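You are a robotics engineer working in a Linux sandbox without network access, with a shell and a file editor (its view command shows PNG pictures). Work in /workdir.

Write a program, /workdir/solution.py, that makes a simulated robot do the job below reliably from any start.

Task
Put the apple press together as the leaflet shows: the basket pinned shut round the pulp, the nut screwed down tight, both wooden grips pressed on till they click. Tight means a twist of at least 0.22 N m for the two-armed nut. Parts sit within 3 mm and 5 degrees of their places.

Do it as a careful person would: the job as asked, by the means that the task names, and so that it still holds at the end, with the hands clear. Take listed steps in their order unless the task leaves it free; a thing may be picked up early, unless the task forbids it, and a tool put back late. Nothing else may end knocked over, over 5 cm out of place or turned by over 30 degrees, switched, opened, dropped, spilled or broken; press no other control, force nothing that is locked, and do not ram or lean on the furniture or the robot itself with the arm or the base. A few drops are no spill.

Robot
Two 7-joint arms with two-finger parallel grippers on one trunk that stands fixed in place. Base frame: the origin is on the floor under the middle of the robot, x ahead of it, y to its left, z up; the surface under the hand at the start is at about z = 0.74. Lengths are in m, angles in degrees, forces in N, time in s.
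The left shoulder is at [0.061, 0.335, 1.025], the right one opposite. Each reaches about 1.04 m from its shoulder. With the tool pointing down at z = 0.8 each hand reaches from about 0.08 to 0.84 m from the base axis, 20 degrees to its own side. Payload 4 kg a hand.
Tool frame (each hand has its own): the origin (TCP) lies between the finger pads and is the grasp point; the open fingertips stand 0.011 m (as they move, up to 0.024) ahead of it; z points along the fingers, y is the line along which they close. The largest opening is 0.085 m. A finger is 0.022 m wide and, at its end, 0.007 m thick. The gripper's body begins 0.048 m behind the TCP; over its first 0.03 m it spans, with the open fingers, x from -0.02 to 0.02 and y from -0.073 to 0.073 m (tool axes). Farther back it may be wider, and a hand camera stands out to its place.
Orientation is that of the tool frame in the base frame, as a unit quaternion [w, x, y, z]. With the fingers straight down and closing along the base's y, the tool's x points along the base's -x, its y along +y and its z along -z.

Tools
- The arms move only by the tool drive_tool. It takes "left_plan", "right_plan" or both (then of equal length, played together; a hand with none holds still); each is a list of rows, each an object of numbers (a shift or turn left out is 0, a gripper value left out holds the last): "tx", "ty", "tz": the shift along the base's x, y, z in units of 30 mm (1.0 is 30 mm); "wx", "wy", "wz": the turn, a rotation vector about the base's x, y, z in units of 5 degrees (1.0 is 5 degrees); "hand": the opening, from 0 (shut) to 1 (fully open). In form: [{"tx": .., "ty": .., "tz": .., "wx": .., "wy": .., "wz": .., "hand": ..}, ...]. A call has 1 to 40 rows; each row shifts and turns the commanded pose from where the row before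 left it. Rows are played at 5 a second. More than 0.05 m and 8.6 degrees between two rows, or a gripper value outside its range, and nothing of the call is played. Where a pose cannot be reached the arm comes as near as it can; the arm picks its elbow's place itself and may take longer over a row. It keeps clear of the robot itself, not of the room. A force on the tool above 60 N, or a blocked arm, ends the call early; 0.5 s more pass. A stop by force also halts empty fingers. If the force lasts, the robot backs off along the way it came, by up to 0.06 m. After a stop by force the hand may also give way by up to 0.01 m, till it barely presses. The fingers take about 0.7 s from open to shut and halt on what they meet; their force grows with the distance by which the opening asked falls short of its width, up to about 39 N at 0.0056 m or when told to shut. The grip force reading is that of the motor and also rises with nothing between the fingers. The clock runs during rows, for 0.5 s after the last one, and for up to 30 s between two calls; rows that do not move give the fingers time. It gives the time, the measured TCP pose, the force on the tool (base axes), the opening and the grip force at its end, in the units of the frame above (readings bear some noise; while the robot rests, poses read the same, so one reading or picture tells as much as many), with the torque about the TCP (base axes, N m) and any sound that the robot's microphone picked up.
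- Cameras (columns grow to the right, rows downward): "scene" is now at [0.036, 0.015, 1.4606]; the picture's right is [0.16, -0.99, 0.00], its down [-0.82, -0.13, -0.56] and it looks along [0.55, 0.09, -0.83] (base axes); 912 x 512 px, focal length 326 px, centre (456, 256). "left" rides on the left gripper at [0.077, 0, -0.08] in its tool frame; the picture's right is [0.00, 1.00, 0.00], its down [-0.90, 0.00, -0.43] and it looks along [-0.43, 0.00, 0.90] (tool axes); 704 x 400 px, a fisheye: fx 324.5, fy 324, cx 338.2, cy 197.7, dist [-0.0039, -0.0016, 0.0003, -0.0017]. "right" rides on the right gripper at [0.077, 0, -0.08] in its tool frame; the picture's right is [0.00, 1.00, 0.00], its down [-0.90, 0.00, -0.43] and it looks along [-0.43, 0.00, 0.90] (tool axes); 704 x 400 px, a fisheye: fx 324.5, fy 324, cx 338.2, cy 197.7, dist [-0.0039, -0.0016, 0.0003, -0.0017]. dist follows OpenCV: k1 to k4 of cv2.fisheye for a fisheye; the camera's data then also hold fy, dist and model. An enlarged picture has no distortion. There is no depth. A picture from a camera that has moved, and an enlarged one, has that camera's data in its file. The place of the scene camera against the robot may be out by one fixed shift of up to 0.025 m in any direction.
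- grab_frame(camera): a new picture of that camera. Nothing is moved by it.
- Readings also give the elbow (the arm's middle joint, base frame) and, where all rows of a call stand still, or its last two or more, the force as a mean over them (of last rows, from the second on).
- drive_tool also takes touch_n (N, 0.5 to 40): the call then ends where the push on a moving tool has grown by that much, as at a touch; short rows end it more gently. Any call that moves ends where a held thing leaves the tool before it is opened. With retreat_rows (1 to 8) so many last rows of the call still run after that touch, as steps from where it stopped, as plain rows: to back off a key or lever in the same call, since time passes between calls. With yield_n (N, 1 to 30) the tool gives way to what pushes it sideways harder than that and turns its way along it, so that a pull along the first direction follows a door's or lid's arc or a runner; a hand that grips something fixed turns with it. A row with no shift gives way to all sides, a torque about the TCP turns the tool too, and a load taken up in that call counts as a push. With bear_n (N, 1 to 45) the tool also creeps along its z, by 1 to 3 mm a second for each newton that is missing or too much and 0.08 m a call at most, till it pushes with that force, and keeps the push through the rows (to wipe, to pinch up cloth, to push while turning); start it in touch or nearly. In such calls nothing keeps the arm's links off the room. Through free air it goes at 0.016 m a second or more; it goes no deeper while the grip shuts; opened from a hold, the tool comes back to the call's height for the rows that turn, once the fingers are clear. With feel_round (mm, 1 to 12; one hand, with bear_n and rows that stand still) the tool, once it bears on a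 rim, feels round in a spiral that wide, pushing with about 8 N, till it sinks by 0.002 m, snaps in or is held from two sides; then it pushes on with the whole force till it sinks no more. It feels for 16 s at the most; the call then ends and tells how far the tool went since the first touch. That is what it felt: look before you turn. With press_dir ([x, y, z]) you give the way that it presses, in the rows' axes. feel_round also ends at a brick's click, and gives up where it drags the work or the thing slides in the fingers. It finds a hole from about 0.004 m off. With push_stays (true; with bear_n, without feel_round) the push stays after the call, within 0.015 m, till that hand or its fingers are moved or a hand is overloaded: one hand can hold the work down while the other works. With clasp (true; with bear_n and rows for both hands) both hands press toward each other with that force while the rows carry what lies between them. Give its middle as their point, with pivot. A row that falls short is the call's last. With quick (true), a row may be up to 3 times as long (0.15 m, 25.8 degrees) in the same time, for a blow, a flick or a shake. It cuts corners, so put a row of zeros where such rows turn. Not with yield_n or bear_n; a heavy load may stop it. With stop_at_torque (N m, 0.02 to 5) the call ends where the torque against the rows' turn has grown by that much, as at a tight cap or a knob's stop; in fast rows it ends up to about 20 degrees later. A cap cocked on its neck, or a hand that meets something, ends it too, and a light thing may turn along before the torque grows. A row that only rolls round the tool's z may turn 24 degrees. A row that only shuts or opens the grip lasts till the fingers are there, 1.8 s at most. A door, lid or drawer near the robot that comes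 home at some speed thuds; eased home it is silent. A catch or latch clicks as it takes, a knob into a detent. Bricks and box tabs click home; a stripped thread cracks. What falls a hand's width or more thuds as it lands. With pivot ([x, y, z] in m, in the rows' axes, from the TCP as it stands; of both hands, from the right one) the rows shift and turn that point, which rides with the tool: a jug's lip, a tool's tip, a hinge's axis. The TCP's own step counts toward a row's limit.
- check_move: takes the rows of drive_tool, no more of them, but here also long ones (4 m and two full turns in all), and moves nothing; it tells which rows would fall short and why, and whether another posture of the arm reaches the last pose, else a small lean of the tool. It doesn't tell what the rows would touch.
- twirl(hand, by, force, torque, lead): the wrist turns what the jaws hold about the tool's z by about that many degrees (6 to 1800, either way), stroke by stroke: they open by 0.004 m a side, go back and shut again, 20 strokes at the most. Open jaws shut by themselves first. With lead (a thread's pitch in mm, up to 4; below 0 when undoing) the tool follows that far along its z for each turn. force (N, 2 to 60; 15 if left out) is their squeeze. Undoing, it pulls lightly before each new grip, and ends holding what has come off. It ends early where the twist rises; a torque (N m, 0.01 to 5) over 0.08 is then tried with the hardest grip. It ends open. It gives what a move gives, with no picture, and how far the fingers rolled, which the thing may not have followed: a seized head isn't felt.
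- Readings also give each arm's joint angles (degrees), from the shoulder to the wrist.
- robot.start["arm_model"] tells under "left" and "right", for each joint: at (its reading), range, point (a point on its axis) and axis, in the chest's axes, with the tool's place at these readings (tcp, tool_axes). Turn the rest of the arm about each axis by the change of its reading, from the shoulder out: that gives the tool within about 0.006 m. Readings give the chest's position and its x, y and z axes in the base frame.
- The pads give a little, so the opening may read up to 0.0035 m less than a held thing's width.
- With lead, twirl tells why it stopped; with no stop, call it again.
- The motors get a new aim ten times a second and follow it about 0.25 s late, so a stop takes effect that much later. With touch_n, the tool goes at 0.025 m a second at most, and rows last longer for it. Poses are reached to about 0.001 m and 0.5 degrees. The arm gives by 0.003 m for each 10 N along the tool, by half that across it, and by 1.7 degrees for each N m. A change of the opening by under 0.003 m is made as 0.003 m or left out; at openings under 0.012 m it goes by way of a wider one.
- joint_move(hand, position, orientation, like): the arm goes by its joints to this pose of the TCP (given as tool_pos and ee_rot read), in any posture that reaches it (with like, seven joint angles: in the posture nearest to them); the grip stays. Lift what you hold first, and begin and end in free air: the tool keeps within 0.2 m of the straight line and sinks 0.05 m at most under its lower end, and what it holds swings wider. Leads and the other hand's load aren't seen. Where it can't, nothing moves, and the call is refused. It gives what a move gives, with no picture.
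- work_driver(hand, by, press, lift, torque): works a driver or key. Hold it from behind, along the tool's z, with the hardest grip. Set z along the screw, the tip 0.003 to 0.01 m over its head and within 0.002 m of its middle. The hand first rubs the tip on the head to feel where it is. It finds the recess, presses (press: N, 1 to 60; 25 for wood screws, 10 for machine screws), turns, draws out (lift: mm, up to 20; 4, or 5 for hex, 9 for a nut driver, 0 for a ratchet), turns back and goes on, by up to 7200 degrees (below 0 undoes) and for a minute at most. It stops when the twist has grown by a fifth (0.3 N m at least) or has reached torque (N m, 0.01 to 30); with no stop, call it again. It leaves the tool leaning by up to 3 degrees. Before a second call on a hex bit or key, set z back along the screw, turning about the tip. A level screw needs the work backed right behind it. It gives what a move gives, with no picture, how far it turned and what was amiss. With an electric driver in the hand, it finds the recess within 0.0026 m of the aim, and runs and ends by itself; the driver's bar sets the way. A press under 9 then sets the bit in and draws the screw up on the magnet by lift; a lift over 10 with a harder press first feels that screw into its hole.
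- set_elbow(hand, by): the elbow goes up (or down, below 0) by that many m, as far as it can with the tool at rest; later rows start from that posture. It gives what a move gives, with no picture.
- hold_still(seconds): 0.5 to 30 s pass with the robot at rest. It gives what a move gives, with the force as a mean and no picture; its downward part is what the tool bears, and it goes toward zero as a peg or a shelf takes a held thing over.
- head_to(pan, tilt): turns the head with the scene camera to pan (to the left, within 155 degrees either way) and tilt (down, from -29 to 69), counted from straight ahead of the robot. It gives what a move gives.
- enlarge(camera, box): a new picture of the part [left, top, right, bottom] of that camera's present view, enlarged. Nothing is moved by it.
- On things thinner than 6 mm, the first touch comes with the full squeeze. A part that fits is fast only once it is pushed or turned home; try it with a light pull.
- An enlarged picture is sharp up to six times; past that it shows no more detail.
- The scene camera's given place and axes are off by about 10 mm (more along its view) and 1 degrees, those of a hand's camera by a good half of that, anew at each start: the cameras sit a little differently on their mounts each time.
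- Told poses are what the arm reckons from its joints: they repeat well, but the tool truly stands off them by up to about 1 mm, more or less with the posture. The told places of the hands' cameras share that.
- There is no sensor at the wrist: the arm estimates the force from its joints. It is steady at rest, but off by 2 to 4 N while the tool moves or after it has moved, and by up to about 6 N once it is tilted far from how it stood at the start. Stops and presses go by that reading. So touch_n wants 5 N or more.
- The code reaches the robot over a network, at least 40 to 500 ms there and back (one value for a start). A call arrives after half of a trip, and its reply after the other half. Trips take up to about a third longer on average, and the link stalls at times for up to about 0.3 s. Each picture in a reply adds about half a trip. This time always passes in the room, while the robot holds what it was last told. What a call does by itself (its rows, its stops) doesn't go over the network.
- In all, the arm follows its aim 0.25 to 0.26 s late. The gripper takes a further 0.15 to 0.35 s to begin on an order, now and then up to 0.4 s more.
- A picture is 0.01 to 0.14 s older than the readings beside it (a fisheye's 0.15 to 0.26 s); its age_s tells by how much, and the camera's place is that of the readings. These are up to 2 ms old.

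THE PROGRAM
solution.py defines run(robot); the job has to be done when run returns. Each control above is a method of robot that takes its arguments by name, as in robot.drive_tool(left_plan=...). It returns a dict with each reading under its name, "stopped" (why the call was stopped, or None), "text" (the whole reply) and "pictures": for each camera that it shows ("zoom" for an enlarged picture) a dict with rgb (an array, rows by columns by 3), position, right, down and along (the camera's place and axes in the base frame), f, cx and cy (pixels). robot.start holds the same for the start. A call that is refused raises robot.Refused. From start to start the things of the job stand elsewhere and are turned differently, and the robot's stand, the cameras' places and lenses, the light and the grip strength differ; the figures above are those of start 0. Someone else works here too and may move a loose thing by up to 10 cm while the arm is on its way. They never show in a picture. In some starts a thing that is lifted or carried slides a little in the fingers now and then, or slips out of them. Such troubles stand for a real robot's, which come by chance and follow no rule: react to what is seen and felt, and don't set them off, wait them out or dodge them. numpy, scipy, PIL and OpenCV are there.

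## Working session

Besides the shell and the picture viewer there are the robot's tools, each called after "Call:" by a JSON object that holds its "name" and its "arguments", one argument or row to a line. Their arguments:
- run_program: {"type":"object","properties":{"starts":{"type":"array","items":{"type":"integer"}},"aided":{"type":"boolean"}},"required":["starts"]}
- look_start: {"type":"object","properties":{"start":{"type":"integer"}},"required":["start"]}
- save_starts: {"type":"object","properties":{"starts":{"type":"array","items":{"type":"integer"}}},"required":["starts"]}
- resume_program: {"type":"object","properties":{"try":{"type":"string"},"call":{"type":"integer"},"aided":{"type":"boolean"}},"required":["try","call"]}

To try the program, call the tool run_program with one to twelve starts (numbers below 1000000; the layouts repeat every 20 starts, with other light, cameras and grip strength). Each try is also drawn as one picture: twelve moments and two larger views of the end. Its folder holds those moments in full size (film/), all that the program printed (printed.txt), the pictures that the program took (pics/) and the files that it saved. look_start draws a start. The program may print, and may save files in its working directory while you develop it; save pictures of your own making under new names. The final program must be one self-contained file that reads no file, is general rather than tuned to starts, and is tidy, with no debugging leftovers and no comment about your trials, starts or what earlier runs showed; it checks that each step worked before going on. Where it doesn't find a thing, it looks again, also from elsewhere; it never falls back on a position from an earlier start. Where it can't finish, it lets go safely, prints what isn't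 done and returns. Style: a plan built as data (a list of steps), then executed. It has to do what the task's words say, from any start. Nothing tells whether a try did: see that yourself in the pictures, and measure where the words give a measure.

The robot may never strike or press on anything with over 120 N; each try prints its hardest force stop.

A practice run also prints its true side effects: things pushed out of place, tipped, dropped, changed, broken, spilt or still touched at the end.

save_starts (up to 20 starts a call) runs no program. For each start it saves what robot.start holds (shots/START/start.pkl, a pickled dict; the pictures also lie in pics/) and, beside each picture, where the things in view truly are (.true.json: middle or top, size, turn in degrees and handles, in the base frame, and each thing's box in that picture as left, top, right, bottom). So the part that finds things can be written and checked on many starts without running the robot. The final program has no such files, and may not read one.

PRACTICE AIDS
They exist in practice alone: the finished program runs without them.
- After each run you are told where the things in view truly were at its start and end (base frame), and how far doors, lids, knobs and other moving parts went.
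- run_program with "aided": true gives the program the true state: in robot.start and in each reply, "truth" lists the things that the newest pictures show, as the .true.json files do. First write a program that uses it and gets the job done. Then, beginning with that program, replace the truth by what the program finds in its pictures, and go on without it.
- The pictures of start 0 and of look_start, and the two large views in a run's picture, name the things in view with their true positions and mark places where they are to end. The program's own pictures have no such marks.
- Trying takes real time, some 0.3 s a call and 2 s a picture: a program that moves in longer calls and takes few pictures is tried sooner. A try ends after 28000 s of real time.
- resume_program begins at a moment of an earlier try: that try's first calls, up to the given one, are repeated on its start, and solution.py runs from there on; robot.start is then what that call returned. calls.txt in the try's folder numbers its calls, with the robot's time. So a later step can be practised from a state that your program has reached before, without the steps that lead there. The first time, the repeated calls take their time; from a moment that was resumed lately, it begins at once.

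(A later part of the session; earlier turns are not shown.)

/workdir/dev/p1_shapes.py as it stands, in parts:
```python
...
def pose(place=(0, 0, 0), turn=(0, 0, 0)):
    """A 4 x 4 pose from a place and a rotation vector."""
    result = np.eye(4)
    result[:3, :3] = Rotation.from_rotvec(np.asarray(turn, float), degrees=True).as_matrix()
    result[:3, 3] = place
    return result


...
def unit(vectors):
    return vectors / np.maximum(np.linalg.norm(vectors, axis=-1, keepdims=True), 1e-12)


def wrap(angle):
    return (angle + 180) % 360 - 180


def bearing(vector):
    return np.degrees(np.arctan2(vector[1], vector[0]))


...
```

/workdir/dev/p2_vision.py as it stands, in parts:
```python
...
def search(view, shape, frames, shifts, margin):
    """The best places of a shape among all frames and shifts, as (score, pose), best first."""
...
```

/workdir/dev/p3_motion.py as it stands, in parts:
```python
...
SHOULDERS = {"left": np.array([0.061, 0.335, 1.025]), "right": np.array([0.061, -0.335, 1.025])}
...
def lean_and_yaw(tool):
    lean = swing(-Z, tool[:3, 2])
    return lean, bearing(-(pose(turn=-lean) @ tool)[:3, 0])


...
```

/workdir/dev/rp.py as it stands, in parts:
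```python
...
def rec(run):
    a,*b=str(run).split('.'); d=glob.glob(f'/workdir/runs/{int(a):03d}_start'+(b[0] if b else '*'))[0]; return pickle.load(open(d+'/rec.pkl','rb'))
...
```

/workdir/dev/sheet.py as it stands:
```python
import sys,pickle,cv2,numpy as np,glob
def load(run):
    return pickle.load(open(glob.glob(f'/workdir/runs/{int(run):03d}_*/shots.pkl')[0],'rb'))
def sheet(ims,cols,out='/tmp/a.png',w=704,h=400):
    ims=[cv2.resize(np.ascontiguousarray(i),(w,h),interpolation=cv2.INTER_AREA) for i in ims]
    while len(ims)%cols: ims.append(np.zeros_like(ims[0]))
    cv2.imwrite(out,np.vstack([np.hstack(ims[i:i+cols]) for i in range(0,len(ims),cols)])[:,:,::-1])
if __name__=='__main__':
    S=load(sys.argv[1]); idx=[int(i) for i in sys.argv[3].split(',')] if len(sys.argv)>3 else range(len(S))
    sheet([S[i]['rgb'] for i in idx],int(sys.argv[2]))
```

```bash
cd /workdir/dev; cat > t7.py <<'EOF'
import re,glob,collections,numpy as np
D=collections.defaultdict(list); H=collections.defaultdict(list)
for f in glob.glob('/workdir/runs/013_*/log.txt'):
    if f.split('/')[-2] in('013_start7','013_start12'): continue
    L=open(f).read().split('\n')
    for i,l in enumerate(L):
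        m=re.search(r' confirm (.*) ([\d.]+) ([\d.]+)$',l)
        if m:
            e=re.search(r'true-err \[([^\]]*)\].*truetilt (\d+)',L[i-1])
            ok=bool(e) and np.linalg.norm([float(x) for x in e.group(1).split()][:2])<12 and int(e.group(2))<5
            D[(m.group(1).split()[-1],ok)].append((float(m.group(2)),float(m.group(3))))
        m=re.search(r' hold (.*) \[([^\]]*)\] hold',l)
        if m: H[m.group(1).split()[-1]].append(max(float(x) for x in m.group(2).split()))
for k in sorted(D):
    a=np.array(D[k]); p=a.prod(1)
    print(k,len(a),[tuple(map(float,x)) for x in a[np.argsort(p if k[1] else -p)[:5]]])
for k in H: print(k,np.percentile(H[k],[0,5,50]))
EOF
python t7.py; cat > t8.py <<'EOF'
from rp import *
rows=[]
for s in (2,3,4,5,8,10,12,13):
    st,R=rec(f'13.{s}')
    for name,k,r in R:
        if name!='drive_tool': continue
        side='left' if 'left_plan' in k else 'right'
        w,x,y,z=r[side+'_ee_rot']; T=pose(r[side+'_tool_pos'],Rotation.from_quat([x,y,z,w]).as_rotvec(degrees=True))
        line=T[:3,3]-.3095*T[:3,2]-SHOULDERS[side]; D=np.linalg.norm(line); a=unit(line)
        c=np.clip((.3143**2+D*D-.4208**2)/(2*.3143*D),-1,1); f=c*a-np.sqrt(1-c*c)*unit(Z-a*a[2]); x,y,z=f@T[:3,:3]
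        J=r[side+'_joint angles']; j7=J[6]*(1 if side=='right' else -1)
        rows.append((D,np.degrees(np.arccos(z)),J[5],wrap(np.degrees(np.arctan2(y,x))-j7),wrap(lean_and_yaw(T)[1]-bearing(T[:3,3]-SHOULDERS[side])-180-j7),J[4],J[3],j7,'out of reach' in r['text']))
A=np.array(rows,float)
print('bend err',np.percentile(A[:,2]-A[:,1],[0,1,10,50,90,99,100]))
print('roll err',np.percentile(abs(A[:,3]),[50,90,99,100]),'yaw-based',np.percentile(abs(A[:,4]),[50,90,99,100]))
print('j5',np.percentile(abs(A[:,5]),[50,90,99,100]),'j6 min',A[:,2].min(),'j7',np.percentile(abs(A[:,7]),[50,90,99,100]))
print(A[A[:,8]>0][::3]); print(A[np.argsort(-abs(A[:,3]))[:6]])
EOF
python t8.py
```

```text
('disc', np.False_) 27 [(0.27, 0.25), (0.3, 0.18), (0.19, 0.28), (0.32, 0.15), (0.24, 0.2)]
('disc', True) 21 [(0.7, 0.92), (0.69, 0.95), (0.71, 0.93), (0.72, 0.93), (0.73, 0.93)]
('grip', np.False_) 2 [(0.09, 0.67), (0.11, 0.38)]
('grip', True) 44 [(0.5, 0.7), (0.55, 0.68), (0.57, 0.72), (0.66, 0.81), (0.65, 0.9)]
('half', True) 42 [(0.49, 0.9), (0.55, 0.88), (0.56, 0.88), (0.56, 0.91), (0.57, 0.92)]
('holder', True) 20 [(0.77, 0.99), (0.8, 1.0), (0.81, 1.0), (0.82, 0.99), (0.82, 1.0)]
('leaflet', True) 10 [(0.56, 0.55), (0.66, 0.5), (0.66, 0.53), (0.68, 0.52), (0.55, 0.67)]
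('nut', np.False_) 14 [(0.57, 0.36), (0.56, 0.36), (0.47, 0.38), (0.48, 0.36), (0.48, 0.35)]
('nut', True) 19 [(0.36, 0.69), (0.43, 0.68), (0.46, 0.71), (0.46, 0.74), (0.49, 0.7)]
('pan', True) 10 [(0.88, 0.65), (0.96, 0.66), (0.9, 0.71), (0.89, 0.76), (0.94, 0.72)]
('pin', np.False_) 26 [(0.7, 0.57), (0.71, 0.53), (0.72, 0.52), (0.59, 0.62), (0.56, 0.6)]
('pin', True) 39 [(0.24, 0.54), (0.29, 0.99), (0.3, 0.99), (0.3, 1.0), (0.31, 0.99)]
('spacer', np.False_) 3 [(0.22, 0.63), (0.21, 0.56), (0.04, 0.04)]
('spacer', True) 38 [(0.26, 0.97), (0.33, 0.98), (0.35, 0.97), (0.36, 0.97), (0.37, 0.95)]
('washer', np.False_) 29 [(0.32, 0.07), (0.29, 0.06), (0.32, 0.05), (0.26, 0.06), (0.32, 0.04)]
('washer', True) 19 [(0.51, 0.98), (0.55, 0.95), (0.54, 0.98), (0.62, 0.94), (0.66, 0.95)]
half [0.87 0.87 0.91]
pin [0.75   0.7955 0.925 ]
disc [0.96 0.97 0.98]
spacer [0.87 0.89 0.94]
washer [0.88  0.889 0.95 ]
nut [0.74 0.78 0.8 ]
grip [0.75   0.7935 0.87  ]
bend err [-13.22  -6.12  -1.98   0.25   9.69  25.02  32.41]
roll err [  9.56  32.7   66.17 174.84] yaw-based [11.64 37.56 67.7  93.58]
j5 [15.9  43.3  67.51 99.7 ] j6 min -3.9 j7 [ 27.3  101.   133.95 154.  ]
[[   0.74  120.94  118.5     0.77   -0.03   24.5     4.6  -108.8     1.  ]
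 [   0.74  112.76  111.5    -0.61   -0.58   -2.1     2.4   -34.5     1.  ]
 [   0.74  110.29  109.1    -0.61   -0.53   -3.2     2.3   -34.7     1.  ]
 [   0.74  121.34  118.5     2.03    1.19   36.6     5.8  -112.4     1.  ]
 [   0.74   96.44   94.1     0.66    1.2    26.4     3.9    -4.9     1.  ]
 [   0.74  121.67  118.      3.15    2.28   39.9     7.8  -114.9     1.  ]
 [   0.74  104.62  103.2     0.61    1.17   41.7     2.1   -14.6     1.  ]]
[[   0.4     2.05   34.4   174.84  -84.13  -94.3   114.6    80.6     0.  ]
 [   0.4     2.1    34.5   174.16  -84.35  -94.5   114.6    80.7     0.  ]
 [   0.4     2.09   34.5   173.56  -84.34  -94.5   114.6    80.7     0.  ]
 [   0.4     1.11   -1.7  -165.12   66.47   67.6   115.3   -64.7     0.  ]
 [   0.4     1.17   -2.1  -158.93   66.36   67.4   115.4   -64.6     0.  ]
 [   0.38    4.44   -3.9   112.69  -30.08  -26.2   119.2    34.5     0.  ]]
```

```bash
cd /workdir/dev; ls -la; cat build.sh; cat p1_shapes.py
```

```text
total 172
drwxr-xr-x 2 agent agent  4096 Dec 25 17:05 .
drwxr-xr-x 7 agent agent  4096 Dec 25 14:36 ..
-rw-r--r-- 1 agent agent  1108 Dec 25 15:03 aid.py
-rw-r--r-- 1 agent agent  3609 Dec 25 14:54 base0.py
-rw-r--r-- 1 agent agent   169 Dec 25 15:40 build.sh
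-rw-r--r-- 1 agent agent   176 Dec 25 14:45 d0L.npy
-rw-r--r-- 1 agent agent   176 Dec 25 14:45 d0R.npy
-rw-r--r-- 1 agent agent  4180 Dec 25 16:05 dbg.py
-rw-r--r-- 1 agent agent  4095 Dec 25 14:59 e1.py
-rw-r--r-- 1 agent agent   865 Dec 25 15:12 e2.py
-rw-r--r-- 1 agent agent  1485 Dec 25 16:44 e3.py
-rw-r--r-- 1 agent agent  4682 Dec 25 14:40 geo.py
-rw-r--r-- 1 agent agent   316 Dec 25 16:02 lg.sh
-rw-r--r-- 1 agent agent   226 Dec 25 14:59 lg2.sh
-rw-r--r-- 1 agent agent   560 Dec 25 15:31 lib.py
-rw-r--r-- 1 agent agent   921 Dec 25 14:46 meas.py
-rw-r--r-- 1 agent agent  9805 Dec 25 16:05 p1_shapes.py
-rw-r--r-- 1 agent agent 10878 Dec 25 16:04 p2_vision.py
-rw-r--r-- 1 agent agent  4926 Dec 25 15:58 p3_motion.py
-rw-r--r-- 1 agent agent 18944 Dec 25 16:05 p4_job.py
-rw-r--r-- 1 agent agent  2443 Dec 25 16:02 rp.py
-rw-r--r-- 1 agent agent   639 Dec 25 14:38 sheet.py
-rw-r--r-- 1 agent agent  1291 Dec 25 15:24 t.py
-rw-r--r-- 1 agent agent  2347 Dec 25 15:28 t1.py
-rw-r--r-- 1 agent agent  1594 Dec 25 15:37 t2.py
-rw-r--r-- 1 agent agent   560 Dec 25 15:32 t3.py
-rw-r--r-- 1 agent agent   700 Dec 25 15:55 t4.py
-rw-r--r-- 1 agent agent   698 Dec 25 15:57 t5.py
-rw-r--r-- 1 agent agent   653 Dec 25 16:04 t6.py
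-rw-r--r-- 1 agent agent   965 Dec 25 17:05 t7.py
-rw-r--r-- 1 agent agent  1180 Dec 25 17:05 t8.py
-rw-r--r-- 1 agent agent  1017 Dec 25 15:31 tr.py
cd /workdir/dev; cat p1_shapes.py p2_vision.py p3_motion.py p4_job.py "$@" dbg.py > ../solution.py; python -c "exec(open('../solution.py').read()); print('ok', CAMERA)"
"""Puts the apple press together as its leaflet shows.

Every part is known by its shape and colours. The hand cameras find the parts by these models, on
the table, in the fingers and on the press. PLAN, at the end of the file, lists the leaflet's steps.
Lengths are in m and angles in degrees, unless a name or a comment says otherwise.
"""
from copy import copy
from dataclasses import dataclass
from functools import cache

import cv2
import numpy as np
from scipy.spatial import cKDTree
from scipy.spatial.transform import Rotation

MM = 0.001
TABLE = 0.74
X, Y, Z = np.eye(3)


# ---------------------------------------------------------------------------------------- poses

def pose(place=(0, 0, 0), turn=(0, 0, 0)):
    """A 4 x 4 pose from a place and a rotation vector."""
    result = np.eye(4)
    result[:3, :3] = Rotation.from_rotvec(np.asarray(turn, float), degrees=True).as_matrix()
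    result[:3, 3] = place
    return result


def raised(frame, by):
    return pose(by * Z) @ frame


def inverse(frame):
    return np.linalg.inv(frame)


def carry(frame, points):
    """Points given in a frame, as seen from outside it."""
    return np.asarray(points) @ frame[:3, :3].T + frame[:3, 3]


def unit(vectors):
    return vectors / np.maximum(np.linalg.norm(vectors, axis=-1, keepdims=True), 1e-12)


def wrap(angle):
    return (angle + 180) % 360 - 180


def bearing(vector):
    return np.degrees(np.arctan2(vector[1], vector[0]))


def toward(angle):
    return np.array([np.cos(np.radians(angle)), np.sin(np.radians(angle)), 0])


def angle_between(a, b):
    return np.degrees(np.arccos(np.clip(unit(a) @ unit(b), -1, 1)))


def swing(a, b):
    """The rotation vector that takes direction a to direction b by the shortest way."""
    return unit(np.cross(a, b)) * angle_between(a, b)


def tilt(frame):
    return angle_between(frame[:3, 2], Z)


def apart(a, b):
    """The distance between two poses, seen from above."""
    return np.linalg.norm(a[:2, 3] - b[:2, 3])


# --------------------------------------------------------------------------------------- shapes

@dataclass
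class Piece:
    """A closed solid: a cross-section (second axis of grid) swept along a path (first axis)."""
    grid: np.ndarray
    colour: str
    traced: bool = True


def capped(grid):
    """Closes both ends of an open sweep."""
    first, last = (np.broadcast_to(end.mean(0), end.shape)[None] for end in (grid[0], grid[-1]))
    return np.concatenate([first, grid, last])


def lathe(colour, profile, at=(0, 0), arc=None, traced=True):
    """A solid of revolution; profile lists (radius, height) in mm, outward and then upward."""
    radius, height = np.array(profile, float).T
    start, end = arc or (0, 360)
    count = int(np.ceil((end - start) / 360 * (8 * np.sqrt(radius.max()) if traced else 20)))
    angles = np.radians(np.linspace(start, end, count + 1))[:, None]
    grid = np.stack([at[0] + radius * np.cos(angles), at[1] + radius * np.sin(angles),
                     height + 0 * angles], -1) * MM
    return Piece(capped(grid) if arc else grid[:-1], colour, traced)


def block(colour, xs, ys, zs, traced=True):
    """A box between the given bounds, in mm."""
    (x0, x1), (y0, y1), (z0, z1) = sorted(xs), sorted(ys), sorted(zs)
    grid = [[(x0, y, z0), (x1, y, z0), (x1, y, z1), (x0, y, z1)] for y in (y0, y1)]
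    return Piece(capped(np.array(grid, float) * MM), colour, traced)


def cover(quads, spacing):
    """Points all over some faces."""
    points = []
    for a, b, c, d in quads:
        s, t = (np.linspace(0, 1, 2 + int(np.linalg.norm(side) / spacing))[:, None] for side in (b - a, d - a))
        points += [(1 - k) * (a + s * (b - a)) + k * (d + s * (c - d)) for k in t]
    points = np.concatenate(points)
    return points[np.unique(np.round(points / spacing), axis=0, return_index=True)[1]]


class Shape:
    """The faces of some pieces, points on those faces, and points along the edges between them."""

    def __init__(self, *pieces, spacing=2 * MM):
        quads, colours, edges = [], [], []
        for piece in pieces:
            a = piece.grid
            b, d = np.roll(a, -1, 0), np.roll(a, -1, 1)
            corners = np.stack([a, b, np.roll(b, -1, 1), d], 2)
            area = np.cross(corners[:, :, 2] - a, d - b)
            real = np.linalg.norm(area, axis=2) > 1e-10
            normal = unit(area)
            quads.append(corners[real])
            colours += [piece.colour] * real.sum()
            for end, axis in ((b, 1), (d, 0)) if piece.traced else ():
                keep = real & np.roll(real, 1, axis) & (np.linalg.norm(end - a, axis=2) > 1e-6)
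                for p, q, n, m in zip(a[keep], end[keep], normal[keep], np.roll(normal, 1, axis)[keep]):
                    count = max(1, round(np.linalg.norm(q - p) / spacing)) if n @ m < 0.9999 else 0
                    edges += [(p + (q - p) * (i + 0.5) / count, unit(q - p), n, m, piece.colour)
                              for i in range(count)]
        self.quads, self.colours = np.concatenate(quads), np.array(colours)
        self.normals = unit(np.cross(self.quads[:, 2] - self.quads[:, 0], self.quads[:, 3] - self.quads[:, 1]))
        self.points, self.tangents, self.left, self.right, self.edge_colours = (
            np.array([edge[i] for edge in edges]) for i in range(5))
        self.cloud = cover(self.quads, 2 * spacing)
        self.middle = (self.cloud.min(0) + self.cloud.max(0)) / 2
        self.radius = np.linalg.norm(self.cloud - self.middle, axis=1).max()

    def facing(self, eye):
        return ((eye - self.quads[:, 0]) * self.normals).sum(1) > 0

    def hides(self, eye, points):
        """Which points lie behind this shape, seen from eye (all in the shape's frame)."""
        front = self.facing(eye)
        quads, normals = self.quads[front] - eye, self.normals[front]
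        rays = (points - eye).astype(np.float32)
        hit = rays @ normals.T < (quads[:, 0] * normals).sum(1) - 0.3 * MM
        for i in range(4):
            hit &= rays @ np.cross(quads[:, i], quads[:, (i + 1) % 4]).T.astype(np.float32) <= 0
        return hit.any(1)


def basket_half(eye_colour, low, high):
    eye = [(3.75, low), (8, low), (8, high), (5.3, high), (3.75, high - 1.3)]
    return Shape(
        *(lathe("wood", [(56.5, 0), (64, 0), (64, 85), (56.5, 85)], arc=(a - 8.8, a + 8.8))
          for a in range(-80, 81, 20)),
        *(lathe("black", [(64, z), (65.7, z), (65.7, z + 13), (64, z + 13)], arc=(-88, 88), traced=False)
          for z in (14, 58)),
        *(lathe(eye_colour, eye, at=(0, y)) for y in (-80, 80)),
        spacing=3 * MM)


def ring(colour, radius, height, bevel):
    return Shape(lathe(colour, [
        (9, 1.5), (10.5, 0), (radius - bevel, 0), (radius, bevel), (radius, height - bevel),
        (radius - bevel, height), (10.5, height), (9, height - 1.5)]))


# The press's x axis points along the spout, a basket half's to its middle stave, the nut's along an arm.
PAN = Shape(
    lathe("red", [(87, 30), (92, 30), (92, 42.2), (87, 42.8)], arc=(6, 354)),
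    lathe("red", [(0, 24), (88, 24), (88, 30), (0, 30)], traced=False),
    block("red", (88, 118), (-9, 9), (26, 30), traced=False),
    *(block("red", (91, 118.5), (side * 9, side * 12.5), (26, 40)) for side in (-1, 1)),
    lathe("pulp", [(0, 30), (54, 30), (54, 85), (49, 90), (0, 90)], traced=False),
    lathe("steel", [(0, 90), (7.8, 90), (7.8, 177), (0, 177)], traced=False),
    lathe("steel", [(0, 177), (8, 177), (8, 178), (5.5, 181.5), (0, 181.5)]),
    spacing=3 * MM)
BLACK_HALF = basket_half("black", 45, 58.4)
RED_HALF = basket_half("red", 59.3, 73)
PIN = Shape(
    lathe("steel", [(0, 0), (1.5, 0), (3, 3), (3, 32), (0, 32)]),
    lathe("brass", [(0, 32), (7.5, 32), (7.5, 52), (5.5, 54), (0, 54)]), spacing=1 * MM)
HOLDER = Shape(block("wood", (-25, 25), (-25, 25), (0, 36)))
DISC = Shape(lathe("wood", [(9.2, 0), (54, 0), (54.3, 11.5), (53.5, 13), (20, 13), (20, 32), (9.2, 32)]))
SPACER = ring("brown", 25, 15, 1)
WASHER = ring("steel", 19, 8, 0.4)
NUT = Shape(
    lathe("red", [(8.3, 0), (15.5, 0), (15.5, 24), (9.4, 24), (8.3, 22.8)]),
    *(block("red", (side * 15, side * 45), (-5.8, 5.8), (9, 17)) for side in (-1, 1)),
    *(lathe("red", [(0, 10), (9, 10), (9, 19), (0, 19)], at=(x, 0)) for x in (-53, 53)),
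    *(lathe("steel", [(0, 19), (4, 19), (4, 38), (2.7, 40), (0, 40)], at=(x, 0)) for x in (-53, 53)))
GRIP = Shape(lathe("wood", [(4.3, 0), (10, 0), (10, 20), (12, 25), (12, 37), (9, 42), (0, 42), (0, 21), (4.3, 21)]),
             spacing=1.5 * MM)
LEAFLET = Shape(Piece(capped(np.array(
    [[(-96, y, 0), (-94, y, 0), (40, y, 265), (38, y, 265)] for y in (-210, 210)]) * MM), "paper"), spacing=10 * MM)


def fingertip(opening):
    """How far the fingertips stand ahead of the TCP: they swing on a link as they open."""
    return np.sqrt(0.0575 ** 2 - (opening / 2 - 0.0058) ** 2) - 0.0332


@cache
def hand_shape(opening, whole=True):
    """The fingers and the palm in the tool frame, at an opening in mm; with whole, also the wrist and camera."""
    gap, tip = opening / 2, fingertip(opening * MM) / MM
    boxes = [((-20, 20), (-40, 40), (-80, -48))]
    for side in (-1, 1):
        boxes += [((-11.5, 11.5), (side * gap, side * (gap + 8)), (tip - 20, tip)),
                  ((-13, 13), (side * gap, side * (gap + 15)), (tip - 38, tip - 18)),
                  ((-19, 19), (side * gap, side * (gap + 33)), (tip - 62, tip - 38)),
                  ((-19, 19), (side * 20, side * (62 + 0.28 * gap)), (-80, tip - 62))]
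    if whole:
        boxes += [((-40, 40), (-45, 45), (-140, -78)), ((-55, 55), (-55, 55), (-330, -140)),
                  ((40, 97), (-20, 20), (-115, -82)), ((40, 100), (-62, 62), (-190, -125))]
    return Shape(*(block("black", *box, traced=False) for box in boxes), spacing=4 * MM)
```

```bash
cd /workdir/dev; cat p2_vision.py; cat p3_motion.py
```

```text
# --------------------------------------------------------------------------------------- vision

# Middle and spread of log(red / green), log(blue / green) and log(brightness), in a picture
# that is balanced so that the table reads TABLE_RGB.
TABLE_RGB = np.array([120, 150, 120])
COLOURS = {
    "table": ((-0.21, -0.21, -0.2), (0.035, 0.06, 0.6)),
    "wood": ((0.24, -0.5, -0.6), (0.1, 0.12, 0.6)),
    "brown": ((0.28, -0.31, -0.9), (0.12, 0.09, 0.35)),
    "red": ((0.88, -0.18, -1.0), (0.27, 0.12, 0.6)),
    "black": ((-0.06, -0.14, -1.8), (0.09, 0.1, 0.45)),
    "steel": ((-0.05, -0.15, -0.2), (0.04, 0.07, 0.5)),
    "brass": ((0.17, -1.15, -0.6), (0.16, 0.23, 0.6)),
    "paper": ((-0.04, -0.13, 0.25), (0.05, 0.07, 0.3)),
}


def table_colour(rgb, expected=None):
    """The colour of the table in a picture: of its green pixels, or of those with the expected hue."""
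    pixels = rgb[::4, ::4].reshape(-1, 3).astype(float)
    pixels = pixels[pixels.min(1) > 50]
    if expected is None:
        return np.median(pixels[pixels.argmax(1) == 1], 0)
    alike = pixels[np.ptp(np.log(pixels / expected), axis=1) < 0.06]
    return expected * np.median(alike / expected) if len(alike) > rgb.size / 500 else expected


def sample(image, pixels):
    flat = pixels.reshape(-1, pixels.shape[-2], 2).astype(np.float32)
    values = cv2.remap(image, flat, None, cv2.INTER_LINEAR, borderMode=cv2.BORDER_REPLICATE)
    return values.reshape(pixels.shape[:-1] + image.shape[2:])


class View:
    """A picture with its camera. mount corrects the camera's told pose; fingers is (shape, pose)."""

    def __init__(self, picture, mount, table, fingers=None):
        self.lens, self.mount, self.fingers = picture, mount, fingers
        self.told = np.eye(4)
        self.told[:3] = np.column_stack([picture[key] for key in ("right", "down", "along", "position")])
        self.rgb = cv2.GaussianBlur((picture["rgb"] * TABLE_RGB / table + 6).astype(np.float32), (0, 0), 0.9)
        red, green, blue = np.moveaxis(self.rgb, 2, 0)
        self.features = np.log(np.stack([red / green, blue / green, (red + green + blue) / 408], 2))
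        self.maps = {}

    @property
    def eye(self):
        return (self.told @ self.mount)[:3, 3]

    def project(self, points, change=np.eye(4)):
        lens, seen = self.lens, carry(inverse(self.told @ self.mount @ change), points)
        scale = 1 / np.maximum(seen[..., 2], 1e-3)
        if lens.get("model") == "fisheye":
            aside = np.maximum(np.hypot(seen[..., 0], seen[..., 1]), 1e-9)
            angle = np.minimum(np.arctan2(aside, seen[..., 2]), 1.3)
            scale = angle * np.polyval([*lens["dist"][::-1], 1], angle ** 2) / aside
        return seen[..., :2] * scale[..., None] * (lens["f"], lens.get("fy", lens["f"])) + (lens["cx"], lens["cy"])

    def shows(self, points):
        pixels = self.project(points)
        return ((pixels > 3) & (pixels < np.array(self.rgb.shape[1::-1]) - 4)).all(-1)

    def likeness(self, colour):
        """How well each pixel agrees with a colour, from 0 to 1."""
        if colour not in self.maps:
            middle, spread = np.array(COLOURS[colour], np.float32)
            self.maps[colour] = 1 / (1 + ((((self.features - middle) / spread) ** 2).sum(2) / 7) ** 3)
        return self.maps[colour]


@dataclass
class Edges:
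    """Points on the visible edges of a shape; rim marks those on its outline."""
    points: np.ndarray
    outward: np.ndarray
    colours: np.ndarray
    rim: np.ndarray


def some(items, most):
    """About so many of the items, spread evenly but in step with no pattern among them."""
    return items[np.arange(len(items)) * 0.618034 % 1 * len(items) < most]


def visible_edges(view, shape, frame, most, blockers=()):
    eye = carry(inverse(frame), view.eye)
    rays = unit(eye - shape.points)
    left, right = (rays * shape.left).sum(1), (rays * shape.right).sum(1)
    rim = left * right < 0
    crease = (np.minimum(left, right) > 0.1) & ((shape.left * shape.right).sum(1) < 0.8)
    across = np.cross(shape.tangents, rays)
    chosen = np.flatnonzero((rim | crease) & (np.linalg.norm(across, axis=1) > 0.25))
    chosen = chosen[view.shows(carry(frame, shape.points[chosen]))] if blockers else chosen
    chosen = some(chosen, most)
    for other, place in [(shape, frame), *blockers]:
        there = inverse(place) @ frame
        chosen = chosen[~other.hides(carry(there, eye), carry(there, shape.points[chosen]))]
    across = unit(across[chosen])
    across *= np.sign((across * (shape.left + shape.right)[chosen]).sum(1) + 1e-9)[:, None]
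    return Edges(shape.points[chosen], across, shape.edge_colours[chosen], rim[chosen])


def contrast(view, shape, frame, shifts, margin):
    """For each shift of a shape: how well each of its colours ends, and the table begins, along its outline."""
    edges = visible_edges(view, shape, frame, 300)
    eye = carry(inverse(frame), view.eye)
    inside, outside = (edges.points + side * margin * edges.outward for side in (-1, 1))
    outline = edges.rim & shape.hides(eye, 2 * inside - eye) & ~shape.hides(eye, 2 * outside - eye)
    # Upright steel mirrors the table, so it only counts where there is nothing else.
    colours = set(edges.colours[outline]) - {"steel"} or set(edges.colours[outline])
    scores, weights = [np.zeros(len(shifts))], [1e-6]
    for colour in sorted(colours):
        group = np.flatnonzero(outline & (edges.colours == colour))
        weights.append(np.sqrt(len(group)))
        group = some(group, 32)
        inner, outer = (view.project(carry(frame, side[group]) + shifts[:, None]) for side in (inside, outside))
        own, other = view.likeness(colour), (1 - view.likeness(colour) + view.likeness("table")) / 2
        scores.append(np.log((sample(own, inner) * sample(other, outer)).mean(1) + 0.02))
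    return np.exp(np.average(scores, 0, weights)) * bool(colours)


def grid(step, *reaches):
    """Shifts on a lattice that reaches so far along each of the given vectors."""
    counts = [round(np.linalg.norm(reach) / step) for reach in reaches]
    lattice = np.stack(np.meshgrid(*(np.arange(-n, n + 1) for n in counts)), -1).reshape(-1, len(reaches))
    return lattice @ unit(np.array(reaches)) * step


def search(view, shape, frames, shifts, margin):
    """The best places of a shape among all frames and shifts, as (score, pose), best first."""
    found = []
    for frame in frames:
        scores = contrast(view, shape, frame, shifts, margin)
        for _ in range(3):
            best = scores.argmax()
            found.append((scores[best], pose(shifts[best]) @ frame))
            scores[np.linalg.norm(shifts - shifts[best], axis=1) < shape.radius] = -1
    distinct = []
    for score, frame in sorted(found, key=lambda item: -item[0]):
        middle = carry(frame, shape.middle)
        if all(np.linalg.norm(middle - carry(other, shape.middle)) > 0.6 * shape.radius for _, other in distinct):
            distinct.append((score, frame))
    return distinct


def match_edges(view, frame, edges, reach):
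    """Looks across each edge for the picture's own. Gives pixels, normals, pixels a metre and strengths."""
    points = carry(frame, edges.points)
    pixels = view.project(points)
    normals = (view.project(carry(frame, edges.points + MM * edges.outward)) - pixels) / MM
    scales = np.linalg.norm(normals, axis=1)
    normals = unit(normals)
    width = max(reach * np.median(scales), 1.5)
    steps = np.arange(-int(2 * width) - 8, int(2 * width) + 9) / 2
    line = pixels[:, None] + normals[:, None] * steps[:, None]
    rgb = sample(view.rgb, line)
    slope = np.linalg.norm(np.roll(rgb, -2, 1) - np.roll(rgb, 2, 1), axis=2)
    slope[:, :2] = slope[:, -2:] = 0
    strength = slope / (0.05 * rgb.mean(2) + 4)
    peak = (slope >= np.roll(slope, 1, 1)) & (slope >= np.roll(slope, -1, 1)) & (abs(steps) <= width)
    score = peak * strength ** 2 / (strength ** 2 + 1)
    for colour in np.unique(edges.colours):
        group = edges.colours == colour
        own = sample(view.likeness(colour) - 0.5 * view.likeness("table"), line[group])
        score[group] *= 0.6 + 0.25 * np.roll(own, 6, 1) - 0.15 * np.roll(own, -6, 1) * edges.rim[group, None]
    rows, best = np.arange(len(points)), (score * np.exp(-(steps / width) ** 2)).argmax(1).clip(1, len(steps) - 2)
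    before, at, after = (slope[rows, best + i] for i in (-1, 0, 1))
    offsets = steps[best] + np.clip((before - after) / np.minimum(before - 2 * at + after, -1e-6), -1, 1) / 4
    return pixels + normals * offsets[:, None], normals, scales, score[rows, best] * view.shows(points)


@dataclass
class Fit:
    """A pose, the share of the shape's edges that the pictures bear out, and the camera's correction."""
    frame: np.ndarray
    quality: float
    change: np.ndarray


def refine(views, shape, start, spread, axes=np.eye(4), blockers=(), reach=4 * MM, mount_spread=(0,) * 6):
    """Fits a shape's edges to pictures. spread: how far it may shift (mm) and turn about the given axes."""
    centre = axes.copy()
    centre[:3, 3] = carry(start, shape.middle)
    spreads = np.array([*spread, *mount_spread]) * np.tile([MM, MM, MM, 1, 1, 1], 2)
    free = np.eye(12)[spreads > 0] * spreads

    def unpack(values):
        v = values @ free
        return centre @ pose(v[:3], v[3:6]) @ inverse(centre) @ start, pose(v[6:9], v[9:])

    def misses(values):
        frame, change = unpack(values)
        return np.concatenate([((view.project(carry(frame, edges.points), change) - pixels) * normals).sum(1) / scales
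                               for view, edges, (pixels, normals, scales, _) in matches])

    values = np.zeros(len(free))
    for width in np.repeat(np.geomspace(reach, 0.8 * MM, 5), 2):
        frame, change = unpack(values)
        matches = []
        for view in views:
            moved = copy(view)
            moved.mount = view.mount @ change
            edges = visible_edges(moved, shape, frame, 700, [view.fingers, *blockers])
            if len(edges.points) < 8:
                return Fit(start, 0, np.eye(4))
            matches.append((view, edges, match_edges(moved, frame, edges, width)))
        scales, strengths = (np.concatenate([match[2][i] for match in matches]) for i in (2, 3))
        noise = np.maximum(width / 3, 0.6 / scales)
        slopes = np.array([misses(values + 1e-3 * step) - misses(values) for step in np.eye(len(free))]).T * 1e3
        for _ in range(3):
            miss = misses(values)
            weights = strengths / (noise ** 2 + miss ** 2) * 60 * len(views) / len(miss)
            values -= np.linalg.solve(slopes.T * weights @ slopes + np.eye(len(free)), slopes.T * weights @ miss + values)
    agreed = np.minimum(strengths / 0.4, 1) * (abs(misses(values)) < 0.4 * MM + 0.7 / scales)
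    frame, change = unpack(values)
    return Fit(frame, agreed.mean(), change)


# ---------------------------------------------------------------------------------------- hands

SHOULDERS = {"left": np.array([0.061, 0.335, 1.025]), "right": np.array([0.061, -0.335, 1.025])}
CAMERA = pose((0.077, 0, -0.08)) @ pose(turn=-25.5 * Y) @ pose(turn=90 * Z)
WIDEST = 0.085
TOUCH = 6


class Trouble(Exception):
    """Something went wrong in a way that another attempt may mend."""


class NotDone(Exception):
    """A step can't be finished."""


def pointing(yaw, pitch=0):
    """The tool pointing down with its camera toward yaw + 180; pitch leans its body away from the camera."""
    return pose(turn=yaw * Z) @ pose(turn=(180 + pitch) * Y)


def lean_and_yaw(tool):
    lean = swing(-Z, tool[:3, 2])
    return lean, bearing(-(pose(turn=-lean) @ tool)[:3, 0])


def drive_row(start, end):
    shift = (end[:3, 3] - start[:3, 3]) / 0.03
    turn = Rotation.from_matrix(end[:3, :3] @ start[:3, :3].T).as_rotvec(degrees=True) / 5
    return dict(zip(("tx", "ty", "tz", "wx", "wy", "wz"), map(float, (*shift, *turn))))


class Hand:
    """One arm with its gripper and camera. readings is shared by both hands and holds the newest reply."""

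    def __init__(self, robot, side, readings):
        self.robot, self.side, self.readings = robot, side, readings
        self.mount, self.calibrated = np.eye(4), False
        self.table = table_colour(readings["pictures"][side]["rgb"])
        self.load = None
        self.hold = None

    @property
    def tool(self):
        w, x, y, z = self.readings[f"{self.side}_ee_rot"]
        return pose(self.readings[f"{self.side}_tool_pos"], Rotation.from_quat([x, y, z, w]).as_rotvec(degrees=True))

    @property
    def opening(self):
        return self.readings[f"{self.side}_grip_width"]

    def call(self, control, **arguments):
        reply = getattr(self.robot, control)(**arguments)
        self.readings.update(reply)
        if self.load:
            part = self.load
            part.frame = self.tool @ self.hold
            if self.opening < part.kind.width / 2 or "left the tool" in reply["text"]:
                self.load, part.known = None, False
                raise Trouble(f"the {part.name} slipped out of the fingers")
        return reply

    def drive(self, rows, **options):
        return self.call("drive_tool", **{f"{self.side}_plan": rows}, **options)

    def wrist(self, tool):
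        """Roughly how far the last joint stands from the middle of its range at a pose."""
        return wrap(lean_and_yaw(tool)[1] - bearing(tool[:3, 3] - SHOULDERS[self.side]) - 180)

    def path(self, start, goal, step):
        """Poses along a straight line, turning the way round that the wrist's range allows."""
        (lean, yaw), (last_lean, last_yaw) = lean_and_yaw(start), lean_and_yaw(goal)
        joint = self.readings[f"{self.side}_joint angles"][6] * (1 if self.side == "right" else -1)
        shift = goal[:3, 3] - start[:3, 3]
        rough = self.wrist(goal) - joint
        turn = wrap(last_yaw - yaw)
        if abs(turn) > 20:
            turn = rough + wrap(turn - rough)
        count = int(max(np.linalg.norm(shift) / step, (abs(turn) + np.linalg.norm(last_lean - lean)) / 8)) + 1
        return [pose(start[:3, 3] + k * shift, lean + k * (last_lean - lean)) @ pointing(yaw + k * turn)
                for k in np.linspace(0, 1, count + 1)]

    def move(self, goal, step=0.035, **options):
        """Goes straight to a pose and settles. Tells whether it got there without a stop."""
        poses = self.path(self.tool, goal, step)
        poses += poses[-1:] * 2
        for first in range(0, len(poses) - 1, 40):
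            leg = poses[first:first + 41]
            if self.drive([drive_row(*pair) for pair in zip(leg, leg[1:])], **options)["stopped"]:
                return False
        return True

    def feel(self, goal, step=3 * MM, force=TOUCH):
        """Goes slowly toward a pose until it touches something. Gives the distance that is left."""
        self.move(goal, step, touch_n=force)
        return np.linalg.norm(goal[:3, 3] - self.tool[:3, 3])

    def spread(self, opening):
        self.load = None
        self.drive([{"hand": float(min(opening / WIDEST, 1))}])

    def look(self, point, half):
        """An enlarged picture that shows a point and so much room round it."""
        seen = carry(inverse(self.tool @ CAMERA), point)
        middle = (338, 198) + 324 * unit(seen[:2]) * np.radians(angle_between(seen, Z))
        size = np.clip(324 * np.arctan(half / np.linalg.norm(seen)), 45, 200)
        middle = np.clip(middle, size, np.array([704, 400]) - size)
        reply = self.call("enlarge", camera=self.side, box=[int(edge) for edge in (*middle - size, *middle + size)])
        picture = reply["pictures"]["zoom"]
        fingers = hand_shape(round(self.opening / MM), False), self.tool
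        return View(picture, self.mount, table_colour(picture["rgb"], self.table), fingers)
```

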